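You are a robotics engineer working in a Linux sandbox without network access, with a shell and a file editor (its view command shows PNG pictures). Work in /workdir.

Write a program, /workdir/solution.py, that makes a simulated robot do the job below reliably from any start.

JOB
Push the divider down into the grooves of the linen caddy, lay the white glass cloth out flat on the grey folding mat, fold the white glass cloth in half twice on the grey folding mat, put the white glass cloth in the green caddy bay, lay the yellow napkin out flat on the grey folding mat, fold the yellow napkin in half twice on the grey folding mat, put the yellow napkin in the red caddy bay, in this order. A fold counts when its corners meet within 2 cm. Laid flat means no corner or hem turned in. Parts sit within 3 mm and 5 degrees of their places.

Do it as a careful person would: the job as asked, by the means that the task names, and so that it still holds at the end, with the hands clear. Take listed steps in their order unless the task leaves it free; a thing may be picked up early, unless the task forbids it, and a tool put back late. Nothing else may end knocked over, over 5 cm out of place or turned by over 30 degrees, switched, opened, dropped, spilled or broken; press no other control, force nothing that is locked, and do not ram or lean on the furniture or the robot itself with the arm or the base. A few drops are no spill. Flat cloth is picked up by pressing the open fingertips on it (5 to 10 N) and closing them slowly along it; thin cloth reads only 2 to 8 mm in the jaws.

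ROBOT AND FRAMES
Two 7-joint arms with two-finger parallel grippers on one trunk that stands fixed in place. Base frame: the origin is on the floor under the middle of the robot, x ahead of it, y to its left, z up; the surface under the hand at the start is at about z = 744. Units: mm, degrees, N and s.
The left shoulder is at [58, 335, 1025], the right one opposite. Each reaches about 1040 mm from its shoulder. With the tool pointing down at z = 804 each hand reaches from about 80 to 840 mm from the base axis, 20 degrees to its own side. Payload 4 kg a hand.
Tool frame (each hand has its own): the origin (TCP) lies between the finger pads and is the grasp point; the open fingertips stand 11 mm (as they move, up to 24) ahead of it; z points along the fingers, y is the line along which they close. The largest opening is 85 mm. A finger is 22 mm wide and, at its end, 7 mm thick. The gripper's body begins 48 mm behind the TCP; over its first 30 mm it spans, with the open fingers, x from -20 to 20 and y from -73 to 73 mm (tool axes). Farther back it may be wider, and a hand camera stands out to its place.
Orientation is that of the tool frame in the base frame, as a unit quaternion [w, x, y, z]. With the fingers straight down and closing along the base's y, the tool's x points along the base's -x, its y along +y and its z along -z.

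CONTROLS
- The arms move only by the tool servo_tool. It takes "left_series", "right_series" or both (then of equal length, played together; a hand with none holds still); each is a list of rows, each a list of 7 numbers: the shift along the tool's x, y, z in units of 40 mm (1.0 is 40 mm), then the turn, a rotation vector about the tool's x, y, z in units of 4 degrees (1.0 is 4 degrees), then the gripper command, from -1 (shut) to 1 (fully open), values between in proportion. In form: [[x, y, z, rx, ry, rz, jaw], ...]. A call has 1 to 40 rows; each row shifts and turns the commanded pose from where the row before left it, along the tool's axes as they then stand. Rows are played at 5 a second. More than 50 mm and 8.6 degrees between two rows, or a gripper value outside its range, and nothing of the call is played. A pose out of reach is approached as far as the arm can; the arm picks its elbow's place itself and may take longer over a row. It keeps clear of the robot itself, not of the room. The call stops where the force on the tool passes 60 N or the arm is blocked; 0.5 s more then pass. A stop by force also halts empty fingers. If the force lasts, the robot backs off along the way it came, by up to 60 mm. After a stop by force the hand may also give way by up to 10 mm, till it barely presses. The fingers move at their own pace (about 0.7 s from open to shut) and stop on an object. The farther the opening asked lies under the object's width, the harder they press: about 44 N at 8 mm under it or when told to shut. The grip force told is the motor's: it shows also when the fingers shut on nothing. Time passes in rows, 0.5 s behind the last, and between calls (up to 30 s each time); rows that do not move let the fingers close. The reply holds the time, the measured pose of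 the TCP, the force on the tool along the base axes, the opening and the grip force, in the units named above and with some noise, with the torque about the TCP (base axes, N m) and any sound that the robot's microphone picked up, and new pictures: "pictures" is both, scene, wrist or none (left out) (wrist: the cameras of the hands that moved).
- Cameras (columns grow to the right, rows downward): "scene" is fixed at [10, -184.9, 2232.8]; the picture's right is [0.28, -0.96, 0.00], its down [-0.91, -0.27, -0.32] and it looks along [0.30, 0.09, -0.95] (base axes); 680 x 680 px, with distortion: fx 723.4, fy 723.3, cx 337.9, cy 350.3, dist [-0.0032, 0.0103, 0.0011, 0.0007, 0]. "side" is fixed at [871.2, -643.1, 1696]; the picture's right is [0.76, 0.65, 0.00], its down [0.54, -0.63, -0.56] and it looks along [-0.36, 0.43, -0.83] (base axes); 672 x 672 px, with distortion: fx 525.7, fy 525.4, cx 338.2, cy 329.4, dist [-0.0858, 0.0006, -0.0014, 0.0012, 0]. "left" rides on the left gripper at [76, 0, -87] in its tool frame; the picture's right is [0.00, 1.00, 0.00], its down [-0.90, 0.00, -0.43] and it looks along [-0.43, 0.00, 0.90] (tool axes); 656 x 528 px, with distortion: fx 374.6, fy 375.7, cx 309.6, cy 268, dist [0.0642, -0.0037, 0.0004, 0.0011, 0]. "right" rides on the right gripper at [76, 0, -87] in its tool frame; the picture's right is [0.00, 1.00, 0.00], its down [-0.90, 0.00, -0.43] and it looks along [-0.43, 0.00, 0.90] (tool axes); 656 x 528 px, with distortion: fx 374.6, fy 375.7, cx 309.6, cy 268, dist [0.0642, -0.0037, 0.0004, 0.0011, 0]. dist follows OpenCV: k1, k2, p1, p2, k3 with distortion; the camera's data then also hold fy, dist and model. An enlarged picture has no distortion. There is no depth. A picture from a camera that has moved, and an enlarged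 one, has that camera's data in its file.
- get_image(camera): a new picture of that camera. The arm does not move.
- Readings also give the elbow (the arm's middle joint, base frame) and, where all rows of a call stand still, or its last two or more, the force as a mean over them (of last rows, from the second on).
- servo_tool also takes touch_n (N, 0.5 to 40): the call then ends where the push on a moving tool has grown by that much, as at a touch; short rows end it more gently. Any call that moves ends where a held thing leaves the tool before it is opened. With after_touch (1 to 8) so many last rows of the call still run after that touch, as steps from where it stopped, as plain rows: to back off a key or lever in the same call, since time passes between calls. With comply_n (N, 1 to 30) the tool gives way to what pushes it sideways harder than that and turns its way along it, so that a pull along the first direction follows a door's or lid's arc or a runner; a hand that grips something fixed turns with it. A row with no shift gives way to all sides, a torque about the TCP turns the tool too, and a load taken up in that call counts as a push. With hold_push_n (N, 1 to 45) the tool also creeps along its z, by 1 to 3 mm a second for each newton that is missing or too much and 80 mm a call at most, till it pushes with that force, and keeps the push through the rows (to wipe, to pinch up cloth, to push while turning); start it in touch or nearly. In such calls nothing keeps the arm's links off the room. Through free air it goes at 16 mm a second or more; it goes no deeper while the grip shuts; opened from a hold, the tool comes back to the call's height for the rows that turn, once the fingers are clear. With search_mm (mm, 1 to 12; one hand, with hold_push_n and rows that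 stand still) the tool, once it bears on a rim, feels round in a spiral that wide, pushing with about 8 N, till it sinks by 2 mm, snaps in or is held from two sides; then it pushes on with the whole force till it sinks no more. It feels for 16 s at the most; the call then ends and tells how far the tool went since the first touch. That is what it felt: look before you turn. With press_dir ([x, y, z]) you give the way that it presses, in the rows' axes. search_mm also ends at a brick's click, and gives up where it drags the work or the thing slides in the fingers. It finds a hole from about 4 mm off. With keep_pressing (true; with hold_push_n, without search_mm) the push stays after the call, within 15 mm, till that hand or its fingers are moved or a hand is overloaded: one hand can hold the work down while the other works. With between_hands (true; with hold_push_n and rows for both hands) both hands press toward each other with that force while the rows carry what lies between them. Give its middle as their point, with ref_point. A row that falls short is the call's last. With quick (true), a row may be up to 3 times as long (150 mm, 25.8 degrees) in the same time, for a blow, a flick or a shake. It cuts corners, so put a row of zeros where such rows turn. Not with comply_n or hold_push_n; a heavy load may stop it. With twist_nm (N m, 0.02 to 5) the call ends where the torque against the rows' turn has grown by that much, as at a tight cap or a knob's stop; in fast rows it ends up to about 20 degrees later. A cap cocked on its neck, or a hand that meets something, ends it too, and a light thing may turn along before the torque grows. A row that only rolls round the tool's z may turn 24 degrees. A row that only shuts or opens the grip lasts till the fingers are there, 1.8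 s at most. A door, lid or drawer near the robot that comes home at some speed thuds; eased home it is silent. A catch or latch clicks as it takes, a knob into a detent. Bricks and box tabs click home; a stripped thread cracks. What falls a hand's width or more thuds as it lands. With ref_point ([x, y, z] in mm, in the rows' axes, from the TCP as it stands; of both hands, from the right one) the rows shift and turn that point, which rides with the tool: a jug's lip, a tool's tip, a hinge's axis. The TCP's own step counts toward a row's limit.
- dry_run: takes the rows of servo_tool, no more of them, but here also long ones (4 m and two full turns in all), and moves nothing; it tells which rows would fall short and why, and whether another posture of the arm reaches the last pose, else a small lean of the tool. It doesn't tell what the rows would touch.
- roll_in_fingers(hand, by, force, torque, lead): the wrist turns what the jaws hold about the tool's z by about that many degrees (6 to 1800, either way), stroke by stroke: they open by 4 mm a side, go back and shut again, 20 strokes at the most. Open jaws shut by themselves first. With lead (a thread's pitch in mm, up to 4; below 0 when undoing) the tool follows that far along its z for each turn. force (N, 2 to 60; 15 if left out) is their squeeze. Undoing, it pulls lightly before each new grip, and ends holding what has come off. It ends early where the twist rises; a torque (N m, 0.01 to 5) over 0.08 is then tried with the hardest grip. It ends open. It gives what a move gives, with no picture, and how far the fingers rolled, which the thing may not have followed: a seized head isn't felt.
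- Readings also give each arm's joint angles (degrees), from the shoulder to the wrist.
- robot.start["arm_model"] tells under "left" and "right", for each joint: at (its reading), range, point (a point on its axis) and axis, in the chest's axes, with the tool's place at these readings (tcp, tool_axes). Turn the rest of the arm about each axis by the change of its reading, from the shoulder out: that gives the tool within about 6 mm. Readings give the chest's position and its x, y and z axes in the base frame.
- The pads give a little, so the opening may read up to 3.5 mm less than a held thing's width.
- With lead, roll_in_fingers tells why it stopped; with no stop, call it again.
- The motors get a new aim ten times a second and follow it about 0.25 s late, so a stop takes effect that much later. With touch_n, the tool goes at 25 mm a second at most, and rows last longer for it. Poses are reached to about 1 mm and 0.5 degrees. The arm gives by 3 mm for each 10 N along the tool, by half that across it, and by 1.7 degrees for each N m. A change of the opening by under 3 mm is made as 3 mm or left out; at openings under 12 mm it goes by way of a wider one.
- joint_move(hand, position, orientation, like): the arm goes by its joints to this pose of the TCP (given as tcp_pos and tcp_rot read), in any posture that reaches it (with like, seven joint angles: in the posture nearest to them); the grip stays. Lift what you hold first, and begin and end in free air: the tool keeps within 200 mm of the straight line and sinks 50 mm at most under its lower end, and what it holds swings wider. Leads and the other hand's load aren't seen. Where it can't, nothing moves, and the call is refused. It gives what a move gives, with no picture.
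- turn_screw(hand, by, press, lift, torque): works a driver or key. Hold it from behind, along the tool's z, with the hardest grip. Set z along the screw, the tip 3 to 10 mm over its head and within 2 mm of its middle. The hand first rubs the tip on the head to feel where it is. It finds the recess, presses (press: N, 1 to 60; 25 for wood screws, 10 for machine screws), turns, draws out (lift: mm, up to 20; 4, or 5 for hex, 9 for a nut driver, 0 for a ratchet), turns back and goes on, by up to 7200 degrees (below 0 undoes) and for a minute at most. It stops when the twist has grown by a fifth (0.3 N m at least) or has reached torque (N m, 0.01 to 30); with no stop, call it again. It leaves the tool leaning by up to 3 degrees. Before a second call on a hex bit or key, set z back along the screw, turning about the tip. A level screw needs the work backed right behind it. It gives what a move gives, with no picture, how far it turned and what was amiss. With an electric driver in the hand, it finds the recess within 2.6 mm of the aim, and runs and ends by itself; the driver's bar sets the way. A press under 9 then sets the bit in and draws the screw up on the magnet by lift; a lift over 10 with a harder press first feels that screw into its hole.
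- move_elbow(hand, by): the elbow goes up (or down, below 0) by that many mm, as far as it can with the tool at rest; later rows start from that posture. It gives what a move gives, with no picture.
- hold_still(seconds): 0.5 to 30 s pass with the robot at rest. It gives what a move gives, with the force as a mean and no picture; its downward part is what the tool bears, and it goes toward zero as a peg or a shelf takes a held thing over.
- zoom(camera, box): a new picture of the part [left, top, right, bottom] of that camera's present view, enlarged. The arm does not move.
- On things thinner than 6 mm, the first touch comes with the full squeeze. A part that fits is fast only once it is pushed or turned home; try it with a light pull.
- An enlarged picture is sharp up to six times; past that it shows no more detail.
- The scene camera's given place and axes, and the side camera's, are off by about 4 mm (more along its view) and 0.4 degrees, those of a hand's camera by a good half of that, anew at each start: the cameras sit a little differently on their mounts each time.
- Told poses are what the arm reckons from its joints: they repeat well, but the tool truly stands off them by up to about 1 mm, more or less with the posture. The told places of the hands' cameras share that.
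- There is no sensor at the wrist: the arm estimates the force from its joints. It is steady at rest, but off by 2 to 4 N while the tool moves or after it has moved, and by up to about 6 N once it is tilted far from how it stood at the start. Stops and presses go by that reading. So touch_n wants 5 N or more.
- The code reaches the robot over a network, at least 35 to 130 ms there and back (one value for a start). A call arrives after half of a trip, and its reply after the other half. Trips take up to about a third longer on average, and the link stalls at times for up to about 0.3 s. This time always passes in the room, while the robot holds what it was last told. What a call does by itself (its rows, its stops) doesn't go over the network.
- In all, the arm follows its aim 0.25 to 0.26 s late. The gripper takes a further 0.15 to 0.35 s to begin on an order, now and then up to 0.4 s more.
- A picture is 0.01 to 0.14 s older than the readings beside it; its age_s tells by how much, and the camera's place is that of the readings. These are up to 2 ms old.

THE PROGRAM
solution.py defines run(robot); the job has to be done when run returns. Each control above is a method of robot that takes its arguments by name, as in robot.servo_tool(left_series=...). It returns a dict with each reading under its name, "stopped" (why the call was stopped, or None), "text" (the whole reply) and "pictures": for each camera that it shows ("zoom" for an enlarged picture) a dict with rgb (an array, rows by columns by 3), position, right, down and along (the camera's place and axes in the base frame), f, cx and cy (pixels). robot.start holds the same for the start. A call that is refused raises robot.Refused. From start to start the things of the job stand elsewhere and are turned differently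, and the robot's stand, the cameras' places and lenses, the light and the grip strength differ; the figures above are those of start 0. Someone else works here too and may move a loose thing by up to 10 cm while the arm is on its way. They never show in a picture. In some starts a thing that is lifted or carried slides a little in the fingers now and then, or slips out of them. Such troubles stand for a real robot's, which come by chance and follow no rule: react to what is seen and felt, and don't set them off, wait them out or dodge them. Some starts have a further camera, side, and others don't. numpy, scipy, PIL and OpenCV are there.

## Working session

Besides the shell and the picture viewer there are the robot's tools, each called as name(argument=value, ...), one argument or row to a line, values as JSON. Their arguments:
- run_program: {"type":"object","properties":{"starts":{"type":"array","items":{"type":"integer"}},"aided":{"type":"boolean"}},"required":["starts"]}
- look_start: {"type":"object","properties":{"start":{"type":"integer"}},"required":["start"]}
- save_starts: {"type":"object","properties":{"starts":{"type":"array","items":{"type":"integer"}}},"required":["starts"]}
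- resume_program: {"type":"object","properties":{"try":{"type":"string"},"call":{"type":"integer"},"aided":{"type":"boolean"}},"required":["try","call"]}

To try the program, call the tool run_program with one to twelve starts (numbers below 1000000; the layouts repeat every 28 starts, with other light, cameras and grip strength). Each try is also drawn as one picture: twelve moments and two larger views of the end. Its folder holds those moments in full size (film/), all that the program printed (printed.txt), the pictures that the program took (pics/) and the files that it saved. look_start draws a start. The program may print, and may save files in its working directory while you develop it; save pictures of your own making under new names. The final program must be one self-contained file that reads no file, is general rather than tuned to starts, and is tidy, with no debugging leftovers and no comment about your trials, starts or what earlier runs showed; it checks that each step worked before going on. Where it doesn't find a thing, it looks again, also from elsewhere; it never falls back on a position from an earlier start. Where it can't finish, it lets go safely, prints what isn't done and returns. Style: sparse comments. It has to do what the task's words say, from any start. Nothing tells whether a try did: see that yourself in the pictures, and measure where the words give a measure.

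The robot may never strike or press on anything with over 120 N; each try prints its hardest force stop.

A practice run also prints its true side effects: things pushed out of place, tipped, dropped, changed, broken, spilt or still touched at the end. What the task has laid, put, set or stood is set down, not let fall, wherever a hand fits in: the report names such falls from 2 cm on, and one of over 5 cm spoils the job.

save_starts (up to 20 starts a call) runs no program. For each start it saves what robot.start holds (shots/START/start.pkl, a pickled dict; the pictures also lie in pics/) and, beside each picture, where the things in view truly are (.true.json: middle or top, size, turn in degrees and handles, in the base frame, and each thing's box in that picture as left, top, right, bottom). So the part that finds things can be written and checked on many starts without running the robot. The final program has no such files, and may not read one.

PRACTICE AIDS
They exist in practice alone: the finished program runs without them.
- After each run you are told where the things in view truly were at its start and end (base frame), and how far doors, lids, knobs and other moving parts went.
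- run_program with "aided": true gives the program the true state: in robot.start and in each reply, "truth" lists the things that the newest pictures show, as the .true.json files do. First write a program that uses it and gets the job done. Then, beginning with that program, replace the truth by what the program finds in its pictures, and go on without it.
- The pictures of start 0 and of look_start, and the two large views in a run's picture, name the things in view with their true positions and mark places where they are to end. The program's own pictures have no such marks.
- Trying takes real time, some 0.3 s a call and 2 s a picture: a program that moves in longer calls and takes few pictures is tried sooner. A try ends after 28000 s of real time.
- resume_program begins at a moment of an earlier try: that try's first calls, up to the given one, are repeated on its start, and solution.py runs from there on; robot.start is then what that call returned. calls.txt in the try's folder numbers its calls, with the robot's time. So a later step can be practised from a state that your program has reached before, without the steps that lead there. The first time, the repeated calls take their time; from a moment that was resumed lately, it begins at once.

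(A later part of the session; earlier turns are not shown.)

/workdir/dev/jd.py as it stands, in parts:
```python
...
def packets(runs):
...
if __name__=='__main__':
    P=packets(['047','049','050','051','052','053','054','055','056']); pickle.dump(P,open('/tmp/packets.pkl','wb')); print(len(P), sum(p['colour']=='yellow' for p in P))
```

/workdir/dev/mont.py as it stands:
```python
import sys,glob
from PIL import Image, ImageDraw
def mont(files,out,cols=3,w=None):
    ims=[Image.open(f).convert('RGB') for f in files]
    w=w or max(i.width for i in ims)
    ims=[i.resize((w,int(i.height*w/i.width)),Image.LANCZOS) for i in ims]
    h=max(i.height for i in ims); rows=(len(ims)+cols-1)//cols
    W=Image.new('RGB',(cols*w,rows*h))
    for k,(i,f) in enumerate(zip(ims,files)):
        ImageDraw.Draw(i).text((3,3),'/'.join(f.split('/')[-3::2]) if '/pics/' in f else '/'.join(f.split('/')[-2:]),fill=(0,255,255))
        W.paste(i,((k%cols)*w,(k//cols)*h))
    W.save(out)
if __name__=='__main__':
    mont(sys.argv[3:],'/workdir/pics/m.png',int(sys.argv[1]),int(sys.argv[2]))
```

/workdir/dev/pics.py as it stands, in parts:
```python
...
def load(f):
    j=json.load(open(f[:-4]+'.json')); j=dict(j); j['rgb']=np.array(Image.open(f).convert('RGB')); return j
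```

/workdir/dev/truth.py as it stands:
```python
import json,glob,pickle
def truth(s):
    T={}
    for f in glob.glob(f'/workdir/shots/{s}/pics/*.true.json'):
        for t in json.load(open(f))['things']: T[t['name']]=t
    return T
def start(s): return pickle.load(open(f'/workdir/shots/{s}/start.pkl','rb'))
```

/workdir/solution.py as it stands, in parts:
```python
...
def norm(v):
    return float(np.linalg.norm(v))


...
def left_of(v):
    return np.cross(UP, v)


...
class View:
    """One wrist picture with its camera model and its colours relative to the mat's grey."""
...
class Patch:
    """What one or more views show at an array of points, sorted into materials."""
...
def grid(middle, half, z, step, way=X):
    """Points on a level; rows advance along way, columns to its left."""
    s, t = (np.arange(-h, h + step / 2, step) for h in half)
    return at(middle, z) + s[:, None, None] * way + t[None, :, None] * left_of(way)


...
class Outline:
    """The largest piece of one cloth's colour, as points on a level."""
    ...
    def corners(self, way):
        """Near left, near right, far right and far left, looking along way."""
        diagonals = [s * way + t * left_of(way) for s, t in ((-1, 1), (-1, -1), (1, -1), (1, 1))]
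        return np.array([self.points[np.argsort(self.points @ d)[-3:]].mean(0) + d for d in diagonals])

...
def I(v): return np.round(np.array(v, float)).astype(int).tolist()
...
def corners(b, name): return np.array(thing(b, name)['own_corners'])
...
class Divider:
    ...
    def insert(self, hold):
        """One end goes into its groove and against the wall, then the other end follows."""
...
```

View /workdir/pics/m.png

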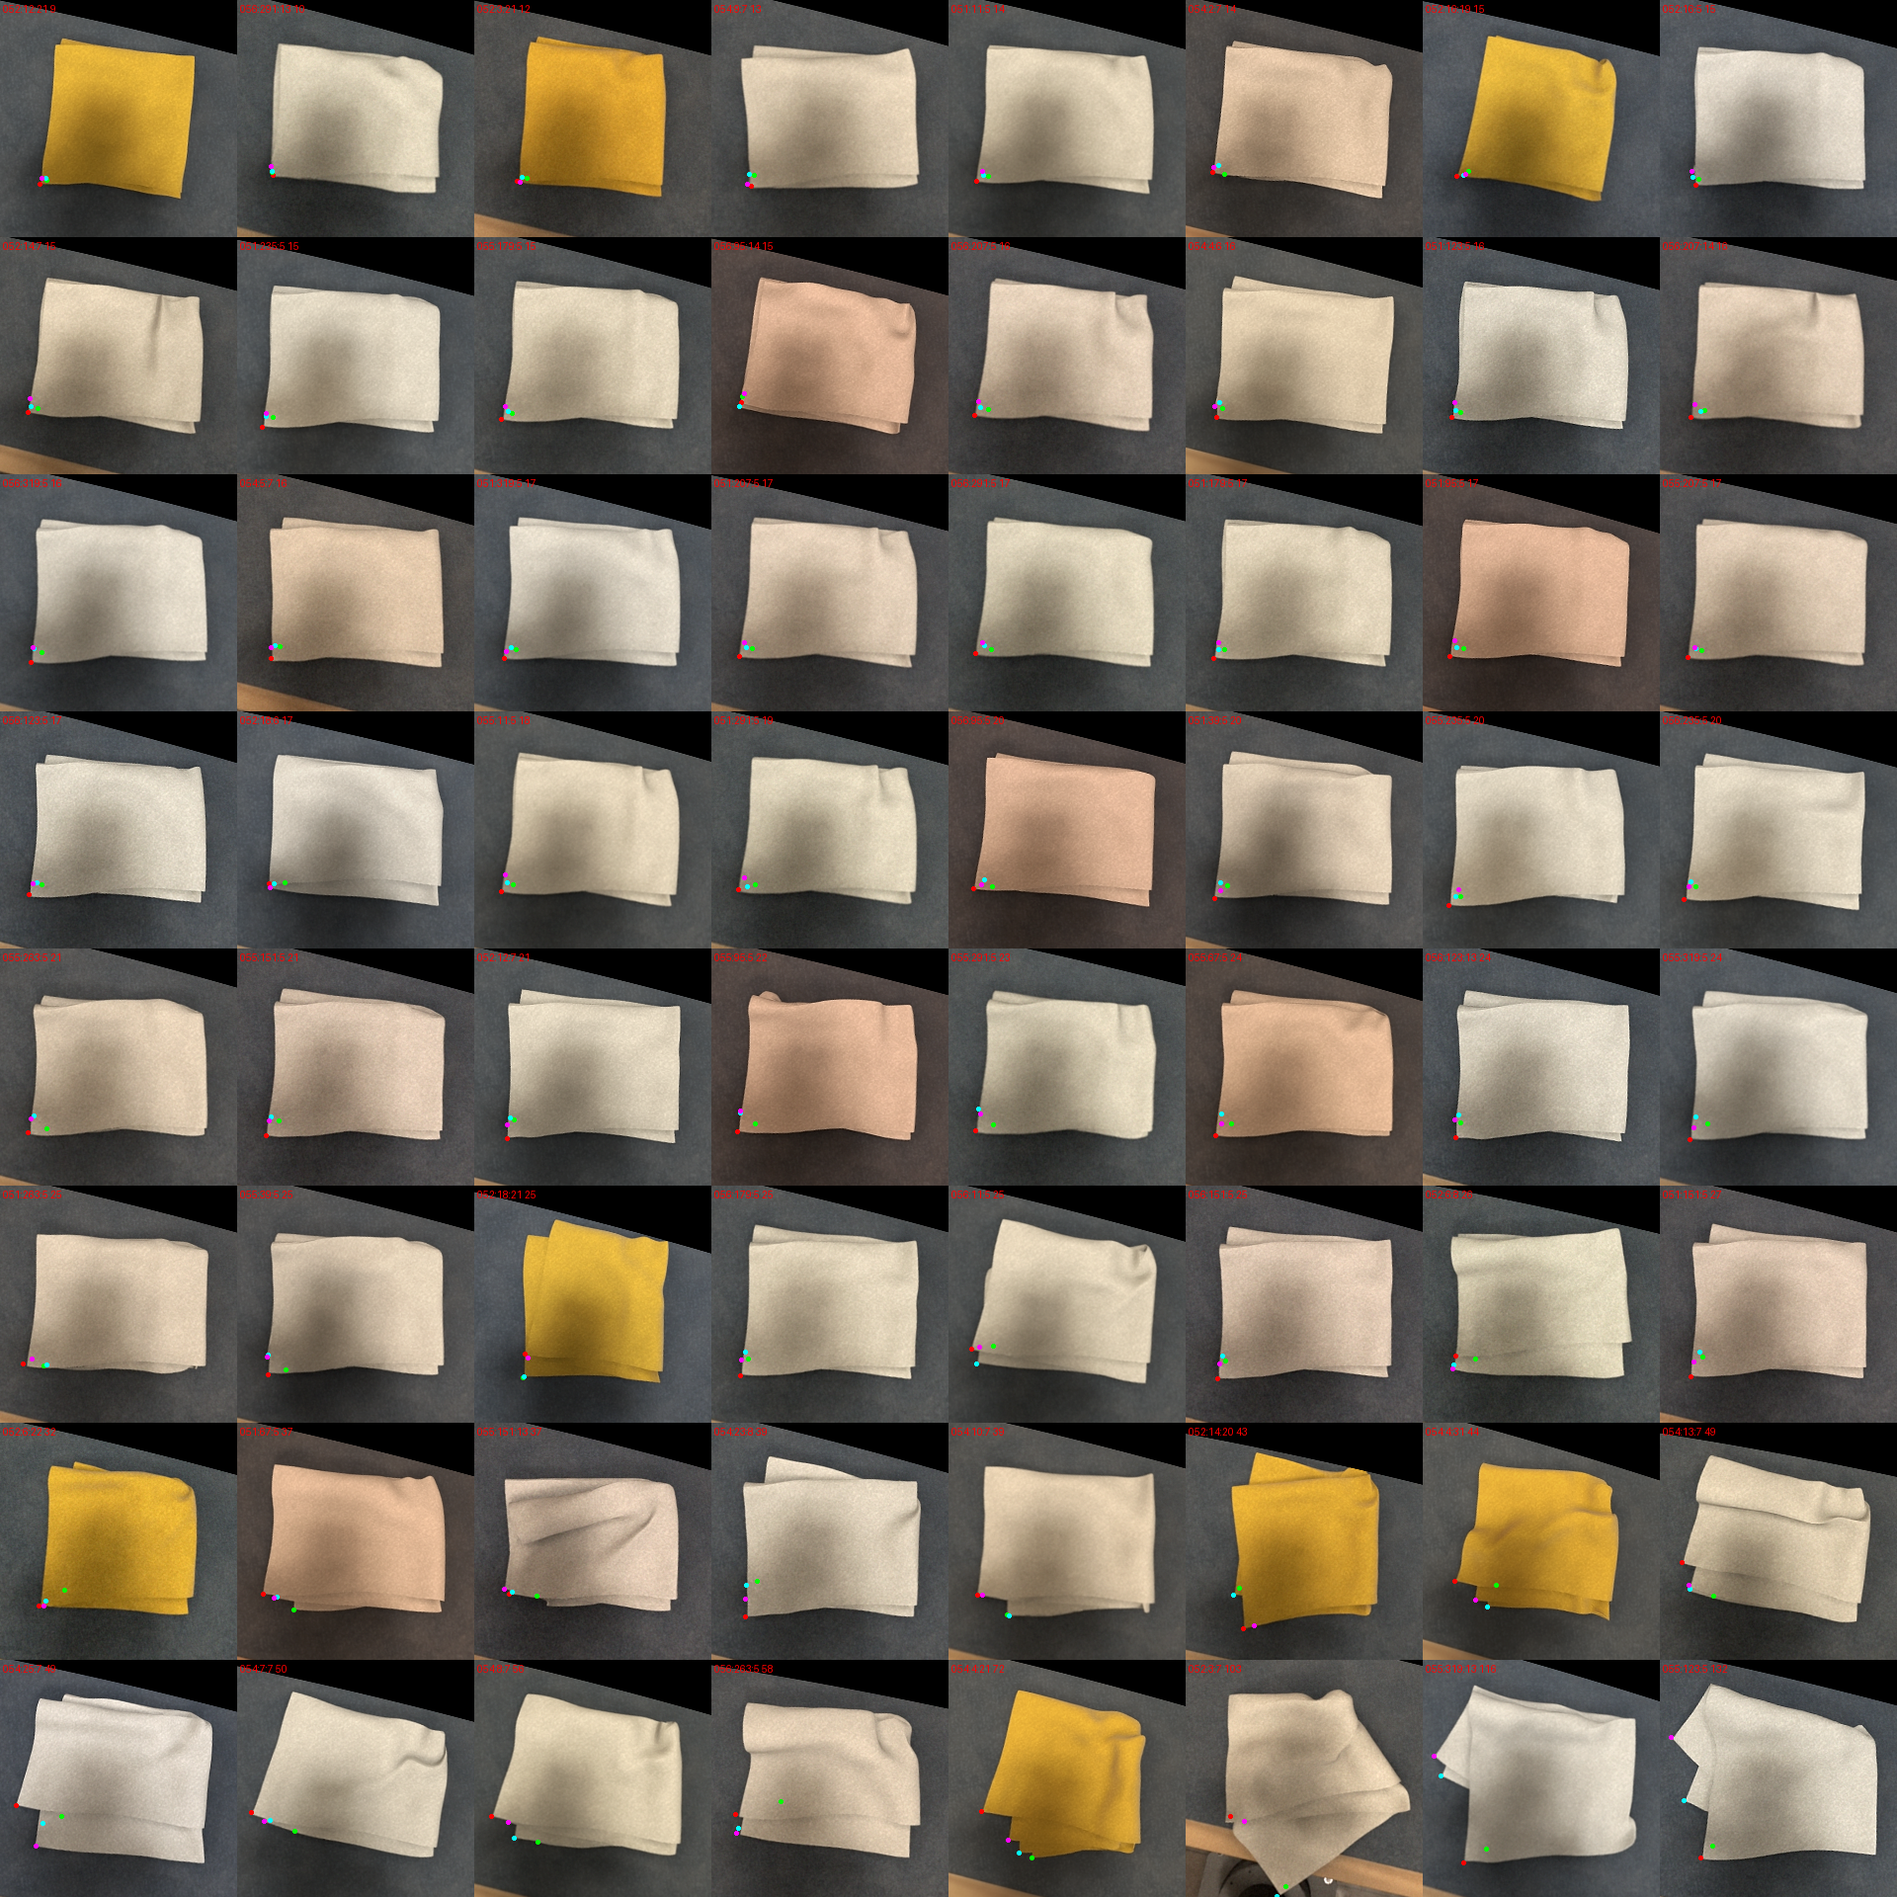

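```bash
cd /workdir && cat > /tmp/f.py <<'E'
import sys,glob,pickle; sys.path.insert(0,'/workdir')
from solution import *
P=pickle.load(open('/tmp/packets.pkl','rb'))
sp=lambda n:max(norm(p-q) for p in n['C'] for q in n['C'])
rows=[]
for n in sorted(P,key=sp):
    v=View(n['view']['picture'],n['view']['mount'],n['view']['grey']); way=n['way']; u=left_of(way)
    D,B={'white':(280,360),'yellow':(302,299)}[n['colour']]
    o=Outline(Patch([v],grid(n['points'].mean(0),(150,150),748,0.75)),n['colour']); Q=o.points@np.c_[way,u]
    s,t=Q.T; C=o.corners(u)  # near-left = c0 corner, near-right = nose hem, far-right = nose spine, far-left
    K=C@np.c_[way,u]
    def span(sel,x): return np.percentile(x[sel],99.8)-np.percentile(x[sel],0.2)
    s0=np.percentile(s,0.3); s1=np.percentile(s,99.7); t0=np.percentile(t,.3); t1=np.percentile(t,99.7)
    wend=span(s<s0+50,t)-D/2; wnose=span(s>s1-35,t)-D/2; wmid=span(abs(s-(s0+s1)/2)<10,t)-D/2
    lh=span(t<t0+50,s)-B/2; ls=span(t>t1-50,s)-B/2; lm=span(abs(t-(t0+t1)/2)<10,s)-B/2
    hull=cv2.convexHull(o.points[:,:2].astype(np.float32)); ha=cv2.contourArea(hull)
    G=(n['C']-n['C'].mean(0))@np.array([-way,-u]).T
    d1=norm(C[0]-C[2])-math.hypot(D/2,B/2); d2=norm(C[1]-C[3])-math.hypot(D/2,B/2)
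    rows.append((n['name'],n['colour'],sp(n),G,wend,wmid,wnose,lh,lm,ls,d1,d2,o.area/(D*B/4),ha/(D*B/4)))
    print('%-11s %s %3.0f  A %3.0f B %3.0f | wend %3.0f wmid %3.0f wnose %3.0f | lh %3.0f lm %3.0f ls %3.0f | d %3.0f %3.0f | %.3f %.3f'%(n['name'],n['colour'][0],sp(n),np.ptp(G[:,0]),np.ptp(G[:,1]),*rows[-1][4:]),I(G[:,0]),I(G[:,1]))
pickle.dump(rows,open('/tmp/rows.pkl','wb'))
E
python3 /tmp/f.py | tr -d ','
```

```text
052:12:21   y   9  A   7 B   7 | wend  -0 wmid  -4 wnose  -2 | lh   2 lm  -2 ls  -2 | d  -2  -4 | 0.970 1.002 [4 -4 -2 2] [5 0 -2 -2]
056:291:13  w  10  A   2 B  10 | wend   2 wmid   1 wnose   2 | lh  -2 lm  -2 ls  -1 | d -18   4 | 1.000 1.018 [-1 0 0 1] [4 1 0 -5]
049:11:5    w  11  A   9 B  11 | wend   8 wmid  -1 wnose   2 | lh   5 lm   2 ls  -0 | d  -4   4 | 1.026 1.058 [3 -6 2 0] [7 1 -3 -4]
052:3:21    y  12  A  11 B   6 | wend   3 wmid  -1 wnose  -2 | lh   1 lm  -3 ls  -6 | d -11   1 | 0.973 0.994 [5 -6 -1 1] [1 -1 -3 3]
054:9:7     w  13  A   7 B  13 | wend  11 wmid   4 wnose   7 | lh   1 lm   1 ls   5 | d  -2   2 | 1.055 1.094 [-1 -4 1 3] [7 -5 -6 5]
051:11:5    w  14  A  13 B  11 | wend   6 wmid   0 wnose   6 | lh   7 lm  -0 ls  -4 | d  -3   6 | 1.024 1.062 [7 -6 -1 0] [6 0 -1 -5]
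054:2:7     w  14  A  13 B  10 | wend   5 wmid   1 wnose   7 | lh   4 lm   0 ls  -1 | d -10   5 | 1.017 1.041 [5 -8 -1 4] [3 5 -5 -3]
052:16:19   y  15  A  13 B   5 | wend   0 wmid  -1 wnose   0 | lh   5 lm  -1 ls  -8 | d -12  -3 | 0.951 0.975 [7 -5 0 -2] [2 -3 1 0]
052:16:5    w  15  A   7 B  14 | wend   6 wmid  -2 wnose   0 | lh   1 lm  -1 ls  -1 | d -10   4 | 1.009 1.039 [-1 -4 2 3] [7 1 -1 -7]
052:14:7    w  15  A  10 B  15 | wend   7 wmid   2 wnose   6 | lh   3 lm  -4 ls -10 | d  -7   2 | 1.000 1.031 [4 -6 1 2] [6 2 0 -8]
051:235:5   w  15  A  11 B  15 | wend  10 wmid  -0 wnose   3 | lh   6 lm   0 ls   0 | d  -2   4 | 1.037 1.075 [5 -7 1 1] [9 -1 -3 -6]
055:179:5   w  15  A  11 B  15 | wend   9 wmid   0 wnose   3 | lh   6 lm  -2 ls  -3 | d  -4   2 | 1.025 1.059 [5 -6 -1 2] [7 1 -1 -7]
056:95:14   w  15  A   5 B  14 | wend   5 wmid   6 wnose   3 | lh   3 lm  -2 ls  -7 | d -13  -5 | 0.995 1.010 [1 -1 3 -3] [3 -4 8 -7]
056:207:5   w  16  A  15 B  14 | wend   8 wmid   2 wnose   5 | lh   7 lm  -1 ls  -8 | d  -3   5 | 1.020 1.059 [6 -8 0 2] [7 1 -1 -7]
054:4:6     w  16  A   8 B  16 | wend  11 wmid   3 wnose   5 | lh   1 lm   1 ls   2 | d   1   3 | 1.042 1.089 [2 -4 -1 4] [9 -1 -6 -2]
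051:123:5   w  16  A   9 B  16 | wend   6 wmid  -0 wnose   2 | lh   4 lm  -0 ls  -4 | d  -9   3 | 1.012 1.041 [4 -5 0 1] [7 2 0 -9]
056:207:14  w  16  A  15 B  13 | wend   4 wmid   1 wnose   2 | lh   3 lm  -1 ls  -6 | d  -8   2 | 1.010 1.035 [7 -7 -3 3] [7 -1 1 -7]
056:319:5   w  16  A  12 B  16 | wend  12 wmid  -1 wnose  -1 | lh   5 lm  -1 ls  -3 | d  -4   3 | 1.023 1.063 [4 -8 1 2] [10 0 -4 -6]
054:5:7     w  16  A  10 B  14 | wend  12 wmid   3 wnose   6 | lh   3 lm   1 ls   1 | d  -1   7 | 1.054 1.095 [3 -6 -1 4] [10 -3 -5 -2]
047:6:20    y  17  A  16 B  12 | wend   1 wmid  -6 wnose  -0 | lh   1 lm  -2 ls  -2 | d  -2  -3 | 0.980 1.022 [6 -9 2 1] [6 0 -7 1]
047:3:8     w  17  A   7 B  17 | wend  12 wmid   0 wnose   6 | lh   2 lm   1 ls   3 | d   3   7 | 1.048 1.097 [1 -4 2 1] [10 0 -6 -4]
051:319:5   w  17  A  13 B  11 | wend   9 wmid   4 wnose   5 | lh   6 lm  -0 ls  -2 | d  -2   4 | 1.046 1.080 [6 -7 -2 3] [7 -3 -4 0]
051:207:5   w  17  A  14 B  15 | wend   9 wmid   2 wnose   5 | lh   8 lm   1 ls  -5 | d  -3   5 | 1.037 1.075 [7 -8 -1 1] [8 0 -1 -7]
056:291:5   w  17  A  16 B  12 | wend   7 wmid  -0 wnose   4 | lh   8 lm   0 ls  -4 | d  -3   5 | 1.027 1.064 [8 -8 -1 1] [6 2 -2 -6]
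051:179:5   w  17  A  11 B  16 | wend   8 wmid   0 wnose   3 | lh   6 lm   1 ls  -1 | d  -4   5 | 1.034 1.070 [6 -6 0 0] [8 0 -1 -8]
051:95:5    w  17  A  14 B  16 | wend   7 wmid  -0 wnose   3 | lh   6 lm  -0 ls  -0 | d  -2   2 | 1.024 1.062 [7 -8 -1 1] [8 0 0 -8]
055:207:5   w  17  A  15 B  11 | wend   8 wmid   0 wnose   3 | lh   8 lm   2 ls   2 | d   0   5 | 1.041 1.078 [8 -7 -1 0] [7 -1 -2 -4]
050:67:5    w  17  A  10 B  16 | wend  12 wmid  -0 wnose   2 | lh   6 lm  -0 ls  -2 | d  -2   1 | 1.034 1.073 [5 -5 -1 1] [10 0 -3 -7]
056:123:5   w  17  A  13 B  12 | wend  10 wmid   1 wnose   3 | lh   6 lm  -0 ls  -2 | d   1   3 | 1.034 1.080 [6 -7 -2 2] [9 -2 -4 -3]
052:18:6    w  17  A  17 B   6 | wend   6 wmid   2 wnose   4 | lh   2 lm   1 ls  -3 | d -10   8 | 1.025 1.042 [6 -11 1 5] [-1 -2 -1 4]
055:11:5    w  18  A  12 B  17 | wend   9 wmid   1 wnose   5 | lh   6 lm  -2 ls  -6 | d  -7   3 | 1.021 1.057 [6 -6 -1 1] [9 1 -1 -9]
050:11:5    w  18  A  18 B   5 | wend   9 wmid   6 wnose   7 | lh   9 lm   3 ls  -5 | d  -4   8 | 1.054 1.071 [9 -10 -1 2] [0 1 -3 2]
050:207:4   w  18  A  14 B  18 | wend  11 wmid   1 wnose   1 | lh   7 lm   1 ls  -3 | d  -6   4 | 1.039 1.083 [5 -9 1 3] [10 0 -3 -8]
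049:67:5    w  19  A  16 B  17 | wend   7 wmid  -1 wnose  -1 | lh   8 lm   2 ls   0 | d  -3   2 | 1.030 1.064 [6 -10 3 1] [7 5 -9 -3]
051:291:5   w  19  A  18 B  13 | wend   4 wmid   0 wnose   4 | lh   8 lm  -0 ls  -7 | d  -5   3 | 1.015 1.053 [8 -10 -1 2] [6 0 2 -7]
049:179:5   w  19  A  15 B  18 | wend  10 wmid  -1 wnose   2 | lh   8 lm   2 ls   0 | d  -0   3 | 1.039 1.084 [7 -9 1 1] [10 3 -5 -8]
049:319:5   w  19  A  17 B  16 | wend  10 wmid  -1 wnose   4 | lh   8 lm   1 ls   0 | d   2   5 | 1.039 1.083 [8 -10 0 2] [10 2 -6 -5]
056:95:5    w  20  A  19 B  10 | wend   5 wmid   1 wnose   6 | lh  10 lm   2 ls   1 | d   1   8 | 1.040 1.079 [10 -10 -1 1] [4 2 -6 0]
051:39:5    w  20  A  14 B  17 | wend  14 wmid   4 wnose   4 | lh   7 lm  -0 ls  -0 | d   0   7 | 1.054 1.095 [7 -7 0 0] [10 -4 -7 1]
047:16:19   y  20  A   3 B  20 | wend  11 wmid   1 wnose  -1 | lh  -5 lm  -6 ls   2 | d  -7  -2 | 0.982 1.036 [1 0 1 -2] [-10 10 9 -9]
055:235:5   w  20  A  12 B  17 | wend   8 wmid  -0 wnose   1 | lh   5 lm  -2 ls  -3 | d   0  -5 | 1.015 1.057 [8 -5 0 -3] [9 0 -1 -8]
050:263:5   w  20  A  12 B  19 | wend  17 wmid   4 wnose   1 | lh   6 lm  -2 ls  -4 | d  -3   0 | 1.042 1.077 [6 -6 -2 2] [12 -3 -7 -2]
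049:39:5    w  20  A  20 B  14 | wend   4 wmid  -0 wnose   3 | lh   7 lm   1 ls   2 | d  -0   5 | 1.032 1.073 [8 -12 1 3] [7 5 -5 -7]
056:235:5   w  20  A  13 B  19 | wend  15 wmid   3 wnose   6 | lh   6 lm   1 ls   1 | d   6   6 | 1.064 1.115 [6 -6 -1 1] [12 -3 -7 -2]
055:263:5   w  21  A  21 B  17 | wend   8 wmid  -1 wnose   0 | lh   8 lm   2 ls   2 | d  -3   1 | 1.034 1.080 [8 -13 1 4] [9 5 -8 -6]
055:151:5   w  21  A  14 B  20 | wend  16 wmid   3 wnose   3 | lh   6 lm   1 ls   1 | d   0   5 | 1.061 1.101 [6 -8 0 2] [13 -2 -7 -3]
052:12:7    w  21  A   7 B  21 | wend  15 wmid   3 wnose   5 | lh   1 lm   0 ls   2 | d   3   4 | 1.054 1.106 [2 -4 -1 3] [14 -5 -7 -1]
047:12:7    w  22  A  15 B  22 | wend  19 wmid   8 wnose   3 | lh   4 lm   4 ls -10 | d -11   8 | 1.042 1.070 [4 -10 4 2] [-9 0 12 -2]
055:95:5    w  22  A  18 B  22 | wend  10 wmid  -2 wnose   4 | lh   8 lm   1 ls  -3 | d   1   2 | 1.027 1.088 [6 -12 3 3] [12 4 -7 -9]
050:319:5   w  23  A  20 B  14 | wend  11 wmid  -1 wnose   4 | lh   7 lm   1 ls  -3 | d  -2   2 | 1.031 1.082 [7 -13 2 3] [9 -1 -3 -5]
055:291:5   w  23  A  19 B  23 | wend  11 wmid  -2 wnose   2 | lh   7 lm   1 ls  -3 | d  -0  -1 | 1.037 1.081 [7 -12 4 2] [12 5 -11 -6]
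047:12:21   y  24  A   2 B  24 | wend  12 wmid   1 wnose  -2 | lh  -7 lm  -3 ls   1 | d  -7  -6 | 0.984 1.023 [1 0 -1 0] [-7 12 8 -12]
049:95:5    w  24  A  17 B  19 | wend   4 wmid   3 wnose  -0 | lh   7 lm   1 ls  -2 | d  -6   2 | 1.024 1.058 [6 -11 3 3] [7 9 -7 -10]
055:67:5    w  24  A  17 B  23 | wend  15 wmid   1 wnose  -0 | lh   7 lm   1 ls   0 | d  -3   0 | 1.047 1.083 [7 -10 1 1] [12 -1 -11 0]
049:151:5   w  24  A  17 B  24 | wend  12 wmid  -1 wnose   3 | lh   7 lm   1 ls   3 | d   2   3 | 1.048 1.092 [6 -11 1 4] [13 3 -11 -5]
049:207:5   w  24  A  22 B  21 | wend   9 wmid   4 wnose   0 | lh  10 lm  -0 ls  -1 | d  -3   5 | 1.041 1.088 [9 -13 2 2] [13 2 -8 -6]
056:123:13  w  24  A   7 B  24 | wend  16 wmid   1 wnose   5 | lh   2 lm  -1 ls   2 | d   4   4 | 1.055 1.104 [2 -3 -1 3] [15 -1 -9 -4]
049:263:5   w  24  A  15 B  22 | wend  18 wmid   4 wnose   1 | lh   7 lm   2 ls   4 | d   2  -0 | 1.070 1.107 [8 -8 -2 2] [13 -3 -10 0]
055:319:5   w  24  A  18 B  23 | wend  17 wmid   5 wnose   3 | lh   6 lm   1 ls   5 | d   2   4 | 1.075 1.119 [7 -11 1 3] [13 -3 -10 1]
051:263:5   w  25  A  24 B   7 | wend   3 wmid  -1 wnose  -2 | lh   9 lm   3 ls   3 | d   2   1 | 1.033 1.058 [14 -8 -10 4] [1 2 2 -5]
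055:39:5    w  25  A  20 B  21 | wend   7 wmid  -1 wnose   1 | lh   6 lm   0 ls   2 | d  -3   1 | 1.031 1.074 [4 -14 4 6] [11 6 -10 -8]
052:18:21   y  25  A   4 B  24 | wend  11 wmid   3 wnose  -1 | lh  -6 lm  -5 ls   1 | d  -5  -5 | 0.981 1.025 [0 1 1 -3] [-13 12 11 -9]
056:179:5   w  25  A   9 B  24 | wend  19 wmid   4 wnose   6 | lh   4 lm  -0 ls   0 | d   8   7 | 1.075 1.122 [4 -5 -1 2] [14 -3 -10 -2]
056:11:5    w  25  A  23 B  18 | wend  16 wmid   6 wnose   6 | lh   9 lm   2 ls  -6 | d  -6   5 | 1.052 1.090 [9 -14 4 1] [-2 -6 13 -4]
056:151:5   w  25  A   9 B  25 | wend  20 wmid   4 wnose   6 | lh   3 lm   0 ls   3 | d   8   6 | 1.079 1.131 [4 -5 -1 2] [15 -4 -10 -1]
047:14:20   y  25  A  11 B  24 | wend  10 wmid   1 wnose   1 | lh   0 lm  -1 ls  -0 | d  -8  -1 | 1.004 1.044 [3 -7 2 1] [-4 11 5 -12]
047:18:6    w  26  A  18 B  18 | wend  12 wmid   1 wnose   0 | lh   5 lm   6 ls  -4 | d  -7  -1 | 1.017 1.054 [6 -12 4 2] [-10 8 5 -3]
052:6:8     w  26  A  24 B  14 | wend   9 wmid   8 wnose  18 | lh   6 lm   1 ls   6 | d   4   8 | 1.092 1.141 [4 -17 6 7] [-6 -3 2 7]
051:151:5   w  27  A  12 B  26 | wend  21 wmid   4 wnose   5 | lh   6 lm   1 ls   4 | d   7   3 | 1.082 1.141 [6 -6 -3 3] [16 -5 -10 0]
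049:235:5   w  29  A  23 B  23 | wend   6 wmid   0 wnose   2 | lh   9 lm   3 ls   3 | d   1   1 | 1.043 1.075 [8 -15 4 3] [7 9 -13 -3]
050:39:5    w  31  A  28 B  13 | wend   6 wmid   1 wnose   4 | lh  11 lm   5 ls   0 | d  -4  11 | 1.043 1.077 [12 -16 0 4] [-6 7 -3 2]
047:16:5    w  32  A  23 B  21 | wend   8 wmid  10 wnose   7 | lh   8 lm   2 ls -11 | d -11   3 | 1.021 1.069 [8 -15 2 5] [9 -13 -2 6]
052:6:22    y  32  A  27 B  17 | wend   0 wmid  -7 wnose  -7 | lh   9 lm   7 ls   3 | d -10   0 | 1.004 1.031 [10 -17 3 5] [6 -11 0 6]
047:14:7    w  33  A  13 B  31 | wend  14 wmid   6 wnose   6 | lh   3 lm   5 ls   8 | d  -1   8 | 1.073 1.119 [5 -8 -2 5] [12 -18 -3 9]
047:3:22    y  33  A  11 B  31 | wend  18 wmid   7 wnose   0 | lh   0 lm   2 ls   3 | d  -1  -1 | 1.027 1.083 [5 -6 -3 3] [17 -14 -11 8]
050:291:5   w  34  A  23 B  29 | wend  11 wmid   4 wnose  -3 | lh   9 lm   2 ls  -2 | d  -5   2 | 1.038 1.072 [8 -15 3 4] [13 13 -16 -10]
051:67:5    w  37  A  33 B  16 | wend  14 wmid   3 wnose   4 | lh  13 lm   5 ls   2 | d  -6  11 | 1.067 1.114 [15 -18 0 3] [-6 11 -3 -2]
055:151:13  w  37  A  34 B   7 | wend  -6 wmid  -5 wnose  -2 | lh   2 lm   0 ls   3 | d -18  -2 | 0.966 0.993 [7 -22 4 12] [1 3 0 -4]
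054:23:8    w  39  A  12 B  37 | wend  28 wmid  10 wnose   5 | lh   2 lm   4 ls   6 | d   4   4 | 1.100 1.163 [3 -9 3 3] [22 -15 -11 4]
054:10:7    w  39  A  33 B  22 | wend  18 wmid   8 wnose   4 | lh   7 lm   2 ls   2 | d   1   6 | 1.068 1.125 [17 -14 -16 12] [-11 10 11 -11]
050:123:4   w  40  A  33 B  29 | wend  21 wmid  10 wnose   0 | lh   9 lm   1 ls  -9 | d -14  -2 | 1.044 1.080 [11 -22 6 4] [-5 17 0 -12]
050:235:5   w  43  A  39 B  18 | wend   7 wmid   1 wnose   6 | lh  18 lm  13 ls   5 | d   2  11 | 1.077 1.119 [20 -19 -3 2] [-9 8 -3 4]
052:14:20   y  43  A  22 B  43 | wend  30 wmid   9 wnose   2 | lh  -3 lm  -3 ls   3 | d  -2  -4 | 1.030 1.097 [-1 4 9 -12] [21 -22 -15 17]
054:4:31    y  44  A  44 B  27 | wend  -4 wmid  -6 wnose  -2 | lh  13 lm  11 ls -10 | d -25  -3 | 0.959 0.999 [25 -19 -9 3] [-13 -8 14 7]
054:13:7    w  49  A  33 B  36 | wend  13 wmid   6 wnose   3 | lh   3 lm  13 ls   0 | d -14   9 | 1.059 1.093 [12 -21 4 5] [-22 13 7 2]
054:25:7    w  49  A  48 B  43 | wend  24 wmid  24 wnose  21 | lh  -1 lm  18 ls   8 | d   2  21 | 1.208 1.252 [24 -23 -4 3] [-18 -7 1 25]
054:7:7     w  50  A  46 B  19 | wend   9 wmid   4 wnose   2 | lh  18 lm  15 ls  -4 | d  -5   4 | 1.046 1.063 [20 -26 0 6] [-9 10 -1 0]
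049:123:5   w  52  A  51 B  23 | wend  11 wmid   4 wnose   5 | lh  11 lm   2 ls   3 | d   8   3 | 1.063 1.117 [15 -36 11 11] [9 7 -14 -2]
050:179:5   w  55  A  31 B  45 | wend  14 wmid   2 wnose   5 | lh   9 lm  12 ls   1 | d  -7  -2 | 1.050 1.115 [11 -20 3 6] [-20 25 -7 2]
047:6:7     w  55  A  37 B  41 | wend  20 wmid  13 wnose   6 | lh   4 lm   4 ls   4 | d  -2   1 | 1.082 1.127 [6 -26 8 11] [-5 18 10 -23]
054:8:7     w  56  A  49 B  28 | wend  16 wmid   9 wnose   4 | lh  18 lm  10 ls  -5 | d  -7   6 | 1.078 1.115 [22 -26 -2 5] [-14 13 9 -8]
047:18:20   y  57  A  33 B  52 | wend  27 wmid  10 wnose   3 | lh   6 lm  -6 ls   4 | d  -7  -7 | 1.025 1.124 [3 1 -19 14] [-22 0 31 -9]
056:263:5   w  58  A  48 B  33 | wend   7 wmid   8 wnose  12 | lh  11 lm   4 ls  -1 | d -11  12 | 1.070 1.103 [13 -35 10 12] [-5 -19 10 14]
049:291:5   w  62  A  52 B  30 | wend -16 wmid  -9 wnose -23 | lh -20 lm  30 ls  14 | d -20 -25 | 0.909 0.932 [10 -21 -21 31] [7 12 -1 -19]
054:4:21    y  72  A  53 B  49 | wend  20 wmid  10 wnose  -6 | lh  10 lm   2 ls  -8 | d -27  -3 | 0.977 1.038 [30 -23 -10 2] [-30 18 13 -1]
050:151:5   w  78  A  56 B  58 | wend  20 wmid  26 wnose -33 | lh -13 lm  20 ls   9 | d  -6   5 | 1.091 1.147 [0 -25 -6 31] [15 11 16 -42]
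050:95:5    w  86  A  27 B  85 | wend  -0 wmid  -6 wnose -63 | lh   7 lm  29 ls  22 | d  -8 -28 | 0.901 0.934 [1 -17 7 10] [48 -11 -37 0]
052:3:7     w 103  A  59 B  85 | wend  57 wmid 104 wnose  23 | lh -77 lm  16 ls -29 | d  21  71 | 1.343 1.563 [31 -28 -18 16] [-41 33 44 -36]
055:319:13  w 116  A  55 B 112 | wend  45 wmid  24 wnose   8 | lh   1 lm  23 ls  17 | d   9  13 | 1.218 1.308 [-8 -32 16 23] [54 40 -37 -58]
055:123:5   w 132  A  44 B 128 | wend  46 wmid  20 wnose  -4 | lh   4 lm  15 ls  22 | d  -4  27 | 1.218 1.307 [-9 -22 9 23] [51 37 -10 -77]
```

```bash
cd /workdir && head -30 runs/054_start1/log.txt | cut -c1-330; ls runs/054_start1/pics | tail -12; grep -E "step|pushed|top|locate|close|!!" runs/054_start4/log.txt | head -24 | cut -c1-150; grep -l "held thing left" runs/0{39,40,41,42,43,44,45,46,47,54}_start*/log.txt | wc -l
```

```text
[59] locate 0 0.77 [784, -137, 780] [38, 93, 0] [0, 0, 100] {'name': 'divider', 'centre': [782.0, -137.0, 781.0], 'size': [218.0, 8.0, 70.0], 'yaw': -112.0, 'tilt': 0, 'foot_top_z': [746.0, 816.0]}
[63]   close 0.78 [ 783.2 -137.8  780. ]
[84]   !! 62.5 stopped in row 14 (right hand): the held thing left the tool; the commanded pose is now the measured one []
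[97] locate 1 0.53 [749, -581, 810] [40, -81, -43] [-57, -58, 58] {'name': 'divider', 'centre': [634.0, -409.0, 805.0], 'size': [218.0, 8.0, 70.0], 'yaw': -94.0, 'tilt': 15, 'foot_top_z': [743.0, 867.0]}
[110] locate 2 0.52 [779, -538, 755] [4, -100, 0] [-90, -4, 43] {'name': 'divider', 'centre': [634.0, -409.0, 805.0], 'size': [218.0, 8.0, 70.0], 'yaw': -94.0, 'tilt': 15, 'foot_top_z': [743.0, 867.0]}
[126] locate 3 0.55 [779, -540, 754] [4, -100, 0] [-92, -3, 39] {'name': 'divider', 'centre': [634.0, -409.0, 805.0], 'size': [218.0, 8.0, 70.0], 'yaw': -94.0, 'tilt': 15, 'foot_top_z': [743.0, 867.0]}
[141] locate 4 0.47 [778, -573, 757] [4, -100, 0] [-90, -3, 43] {'name': 'divider', 'centre': [634.0, -409.0, 805.0], 'size': [218.0, 8.0, 70.0], 'yaw': -94.0, 'tilt': 15, 'foot_top_z': [743.0, 867.0]}
[141] TROUBLE the divider can't be found
017_right.json
017_right.png
029_right.json
029_right.png
030_right.json
030_right.png
032_right.json
032_right.png
034_right.json
034_right.png
036_right.json
036_right.png
[63] locate 0 0.72 [837, -28, 780] [18, 98, 0] [0, 0, 100] {'name': 'divider', 'centre': [837.0, -29.0, 781.0], 'size': [218.0, 8.0, 70.0], 'yaw': -10
[67]   close 0.79 [836.8 -28.7 780. ]
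[96] step None [ 0.4 -1.5 73.3] [-2, 0, -2]
[99] step None [ 0.2 -3.1 35.7] [-2, -1, 2]
[101] step None [-0.2  2.7 36.6] [-1, -2, 3]
[104] step None [ 0.1  2.1 27.8] [-2, -2, 4]
[107] step touch [ 0.2  0.4 21.5] [-3, 1, 0]
[111] pushed [ 0.8  0.3 21.4]
[128] top 833.90062357036
[142] locate 1 0.76 [643, -448, 800] [-4, 99, 14] [1, -14, 99] {'name': 'divider', 'centre': [644.0, -447.0, 799.0], 'size': [218.0, 8.0, 70.0], 'yaw'
[186] locate 1 0.68 [585, -113, 777] [35, 94, 2] [-1, -1, 100] {'name': 'divider', 'centre': [585.0, -113.0, 779.0], 'size': [218.0, 8.0, 70.0], 'yaw'
[194]   close 0.72 [ 584.6 -113.3  780. ]
[211]   !! 144.2 stopped in row 12 (right hand): the held thing left the tool; the commanded pose is now the measured one []
[225] locate 1 0.58 [619, -353, 813] [8, 95, 30] [-3, -30, 95] {'name': 'divider', 'centre': [619.0, -357.0, 814.0], 'size': [218.0, 8.0, 70.0], 'yaw'
[258] locate 1 0.67 [583, -117, 778] [34, 94, 0] [0, 0, 100] {'name': 'divider', 'centre': [584.0, -117.0, 779.0], 'size': [218.0, 8.0, 70.0], 'yaw': 
[265]   close 0.74 [ 582.9 -117.3  780. ]
[297] step None [ 0.5 -3.1 72.2] [-1, -1, -1]
[301] step None [ 0.3 -1.1 32.5] [0, -1, 0]
[303] step None [-0.4 -0.6 33.4] [0, -4, -1]
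[305] step None [ 0.2  1.5 27.7] [-1, -6, 0]
[307] step None [0.2 1.7 3.1] [1, -7, 1]
[311] pushed [0.7 1.9 0.5]
[327] top 815.6004317262856
13
```

```bash
cd /workdir && python3 dev/mont.py 3 656 runs/054_start1/pics/030_right.png runs/054_start1/pics/032_right.png runs/054_start1/pics/036_right.png; grep -E "step|pushed|top|!!" runs/054_start{2,8,23,25}/log.txt | grep -vE "stopped \[|gapL" | cut -c15-120 | head -50
```

```text
2/log.txt:[66] locate 0 0.78 [735, -130, 780] [-6, 100, 0] [0, 0, 100] {'name': 'divider', 'centre': [734.
2/log.txt:[100] step None [ 0.7 -2.6 73.2] [-1, 0, -1]
2/log.txt:[104] step None [-0.7 -2.2 31.8] [0, 1, -2]
2/log.txt:[106] step None [-0.1 -0.5 33.6] [-1, -3, -1]
2/log.txt:[109] step None [ 0.5  1.8 27.9] [-1, -4, 0]
2/log.txt:[112] step None [0.7 2.1 2. ] [0, -5, 0]
2/log.txt:[117] pushed [0.9 2.  1.3]
2/log.txt:[134] top 815.6001919589208
2/log.txt:[1225]   !! 485.6 stopped in row 1 (left hand): the arm was blocked (hand on the other arm); the
2/log.txt:[1357]   !! 505.5 stopped in row 3 (left hand): the force on the tool passed its limit at 60 N (
2/log.txt:[1584]   !! 558.7 stopped in row 5 (right hand): the arm was blocked; the commanded pose is now 
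2/log.txt:[1708]   !! 601.6 stopped in row 28 (right hand): the arm was blocked; the commanded pose is now
2/log.txt:[1824]   !! 637.0 stopped in row 21 (left hand): the arm was blocked; the commanded pose is now 
2/log.txt:[1861]   !! 645.4 stopped in row 4 (left hand): the arm was blocked; the commanded pose is now t
2/log.txt:[2027]   !! 694.1 stopped in row 3 (right hand): the arm was blocked; the commanded pose is now 
8/log.txt:[57] locate 0 0.75 [663, -154, 780] [-18, 98, 0] [0, 0, 100] {'name': 'divider', 'centre': [662.
8/log.txt:[90] step None [ 0.2 -2.2 74.2] [-1, 1, -5]
8/log.txt:[93] step None [-0.1 -2.7 31. ] [-2, 0, -3]
8/log.txt:[94] step None [ 0.1  0.3 33.5] [-1, -4, -3]
8/log.txt:[97] step None [ 0.1  1.5 28. ] [0, -4, -2]
8/log.txt:[100] step None [-0.2  1.5  3.1] [1, -5, 1]
8/log.txt:[104] pushed [ 0.   1.5 -3.5]
8/log.txt:[120] top 815.8002399517696
8/log.txt:[831]   !! 359.5 stopped in row 1 (right hand): the force on the tool passed its limit at 64 N (
8/log.txt:[857]   !! 364.7 stopped in row 6 (left hand): the held thing left the tool; the commanded pose 
8/log.txt:[921]   !! 387.4 stopped in row 14 (left hand): the arm was blocked (hand on the other arm); the
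8/log.txt:[930]   !! 395.1 stopped in row 2 (left hand): the arm was blocked (hand on the other arm); the 
23/log.txt:[64] locate 0 0.77 [716, -55, 780] [9, 100, 0] [0, 0, 100] {'name': 'divider', 'centre': [714.0
23/log.txt:[96] step None [-1.7  0.1 72.4] [-1, 1, 0]
23/log.txt:[99] step None [-3. -0. 33.] [-1, 0, 0]
23/log.txt:[101] step None [ 0.3 -0.4 32.9] [-6, 0, 1]
23/log.txt:[105] step None [ 1.9 -0.7 27.2] [-5, -1, 2]
23/log.txt:[108] step None [ 1.9 -0.   1.7] [-6, 1, 1]
23/log.txt:[112] pushed [ 2.9 -0.3 -3.8]
23/log.txt:[129] top 815.8008155131386
23/log.txt:[985]   !! 404.2 stopped in row 8 (left hand): the held thing left the tool; the commanded pose
23/log.txt:[1073]   !! 436.7 stopped in row 5 (right hand): the force on the tool passed its limit at 60 N
23/log.txt:[1087]   !! 448.7 stopped in row 1 (left hand): the arm was blocked (hand on the other arm); th
23/log.txt:[1116]   !! 468.0 stopped in row 1 (left hand): the arm was blocked (hand on the other arm); th
23/log.txt:[1118]   !! 471.1 stopped in row 5 (left hand): the arm was blocked (hand on the other arm); th
23/log.txt:[1120]   !! 473.4 stopped in row 1 (right hand): the arm was blocked (hand on the other arm); t
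23/log.txt:[1122]   !! 475.9 stopped in row 1 (right hand): the arm was blocked (hand on the other arm); t
23/log.txt:[1124]   !! 478.2 stopped in row 1 (right hand): the arm was blocked (hand on the other arm); t
23/log.txt:[1127]   !! 481.7 stopped in row 2 (left hand): the arm was blocked (arm near the other arm); t
23/log.txt:[1141]   !! 486.4 stopped in row 1 (left hand): the arm was blocked (arm near the other arm); t
23/log.txt:[1169]   !! 494.4 stopped in row 3 (right hand): the arm was blocked (hand on the other arm); t
23/log.txt:[1274]   !! 511.2 stopped in row 1 (left hand): the arm was blocked (arm near the other arm); t
25/log.txt:[64] locate 0 0.72 [752, 45, 780] [9, 100, 0] [0, 0, 100] {'name': 'divider', 'centre': [750.0,
25/log.txt:[97] step None [-0.8 -2.7 72.4] [0, 0, -3]
25/log.txt:[99] step None [-0.3 -2.2 33.3] [-1, 0, -1]
```

View /workdir/pics/m.png

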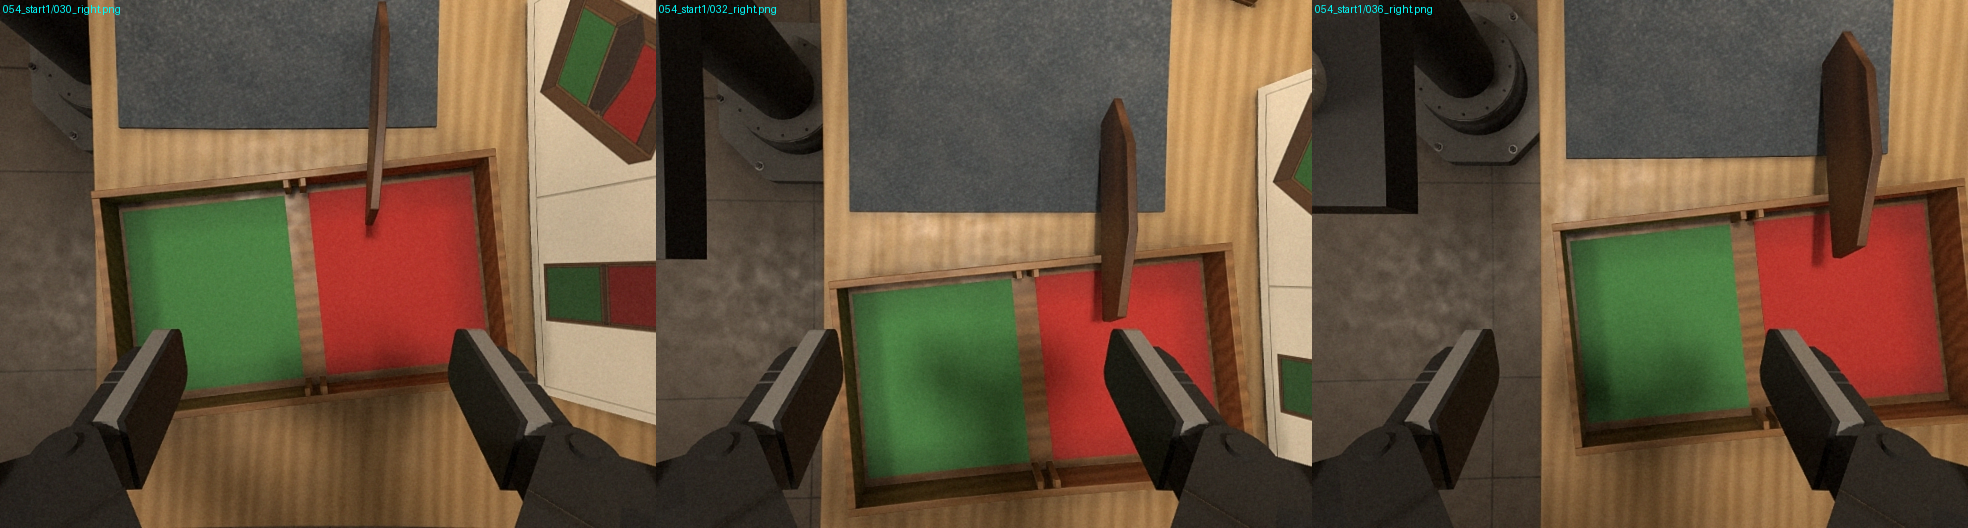

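```bash
cd /workdir && cat runs/054_start1/pics/030_right.json | head -c 700; echo; tail -12 runs/054_start1/calls.txt | cut -c1-200; nproc; cat > /tmp/d.py <<'E'
import sys,glob,pickle,json,time; sys.path.insert(0,'/workdir')
from solution import *
from PIL import Image
def load(p):
    j=json.load(open(p+'.json')); j['rgb']=np.array(Image.open(p+'.png').convert('RGB')); return j
pics=[load('/workdir/runs/054_start1/pics/%03d_right'%k) for k in (29,30,32,34,36)]
print(pics[0].keys())
E
python3 /tmp/d.py; python3 -c "
import sys; sys.path.insert(0,'dev')
from truth import truth
print([t for t in truth(1).values()] if isinstance(truth(1),dict) else truth(1))" | cut -c1-1200
```

```text
{"position": [572.4, -561.9, 1163.3], "right": [1.0, -0.0039, -0.0005], "down": [-0.0039, -1.0, 0.0063], "along": [-0.0005, -0.0063, -1.0], "f": 374.6, "cx": 309.6, "cy": 268.0, "fy": 375.7, "dist": [0.0642, -0.0037, 0.0004, 0.0011, 0], "model": "radial", "age_s": 0.036}
17 62.5 s servo_tool
18 64.2 s servo_tool
19 65.1 s servo_tool
20 67.3 s servo_tool
21 69.1 s servo_tool
22 75.7 s servo_tool
23 84.1 s servo_tool
24 92.3 s servo_tool
25 99.6 s servo_tool
26 100.3 s servo_tool
27 101.0 s servo_tool
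28 101.8 s servo_tool
2
dict_keys(['position', 'right', 'down', 'along', 'f', 'cx', 'cy', 'fy', 'dist', 'model', 'age_s', 'rgb'])
[{'name': 'linen caddy', 'centre': [565.0, -583.0, 761.0], 'size': [236.0, 406.0, 42.0], 'yaw': -84.0, 'tilt': 0, 'foot_top_z': [740.0, 782.0]}, {'name': 'divider', 'centre': [782.0, -137.0, 781.0], 'size': [218.0, 8.0, 70.0], 'yaw': -112.0, 'tilt': 0, 'foot_top_z': [746.0, 816.0], 'box': [-37, 364, 196, 462]}, {'name': 'white glass cloth', 'centre': [470.0, 184.0, 741.0], 'corners': [[320.0, 367.0, 740.0], [331.0, 6.0, 741.0], [611.0, 7.0, 748.0], [599.0, 368.0, 741.0]], 'top_z': 748.0, 'own_corners': [[320.0, 367.0, 740.0], [331.0, 6.0, 741.0], [611.0, 7.0, 748.0], [599.0, 368.0, 741.0]], 'lies_open': 1.0, 'box': [176, -20, 668, 264]}, {'name': 'grey folding mat', 'top': [535.0, -195.0, 744.0], 'size': [430.0, 350.0], 'yaw': -90.0}, {'name': 'green caddy bay', 'top': [465.0, -593.0, 747.0], 'size': [214.0, 186.0], 'yaw': -84.0}, {'name': 'yellow napkin', 'centre': [682.0, 192.0, 740.0], 'corners': [[515.0, 58.0, 741.0], [818.0, 31.0, 741.0], [839.0, 333.0, 742.0], [537.0, 360.0, 741.0]], 'top_z': 742.0, 'own_corners': [[537.0, 360.0, 741.0], [515.0, 58.0, 741.0], [818.0, 31.0, 741.0], [839.0, 333.0, 742.0]], 'lies_open': 1.0, 'box': [247, 251, 566, 429]}, {'name': 'red caddy bay'
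```

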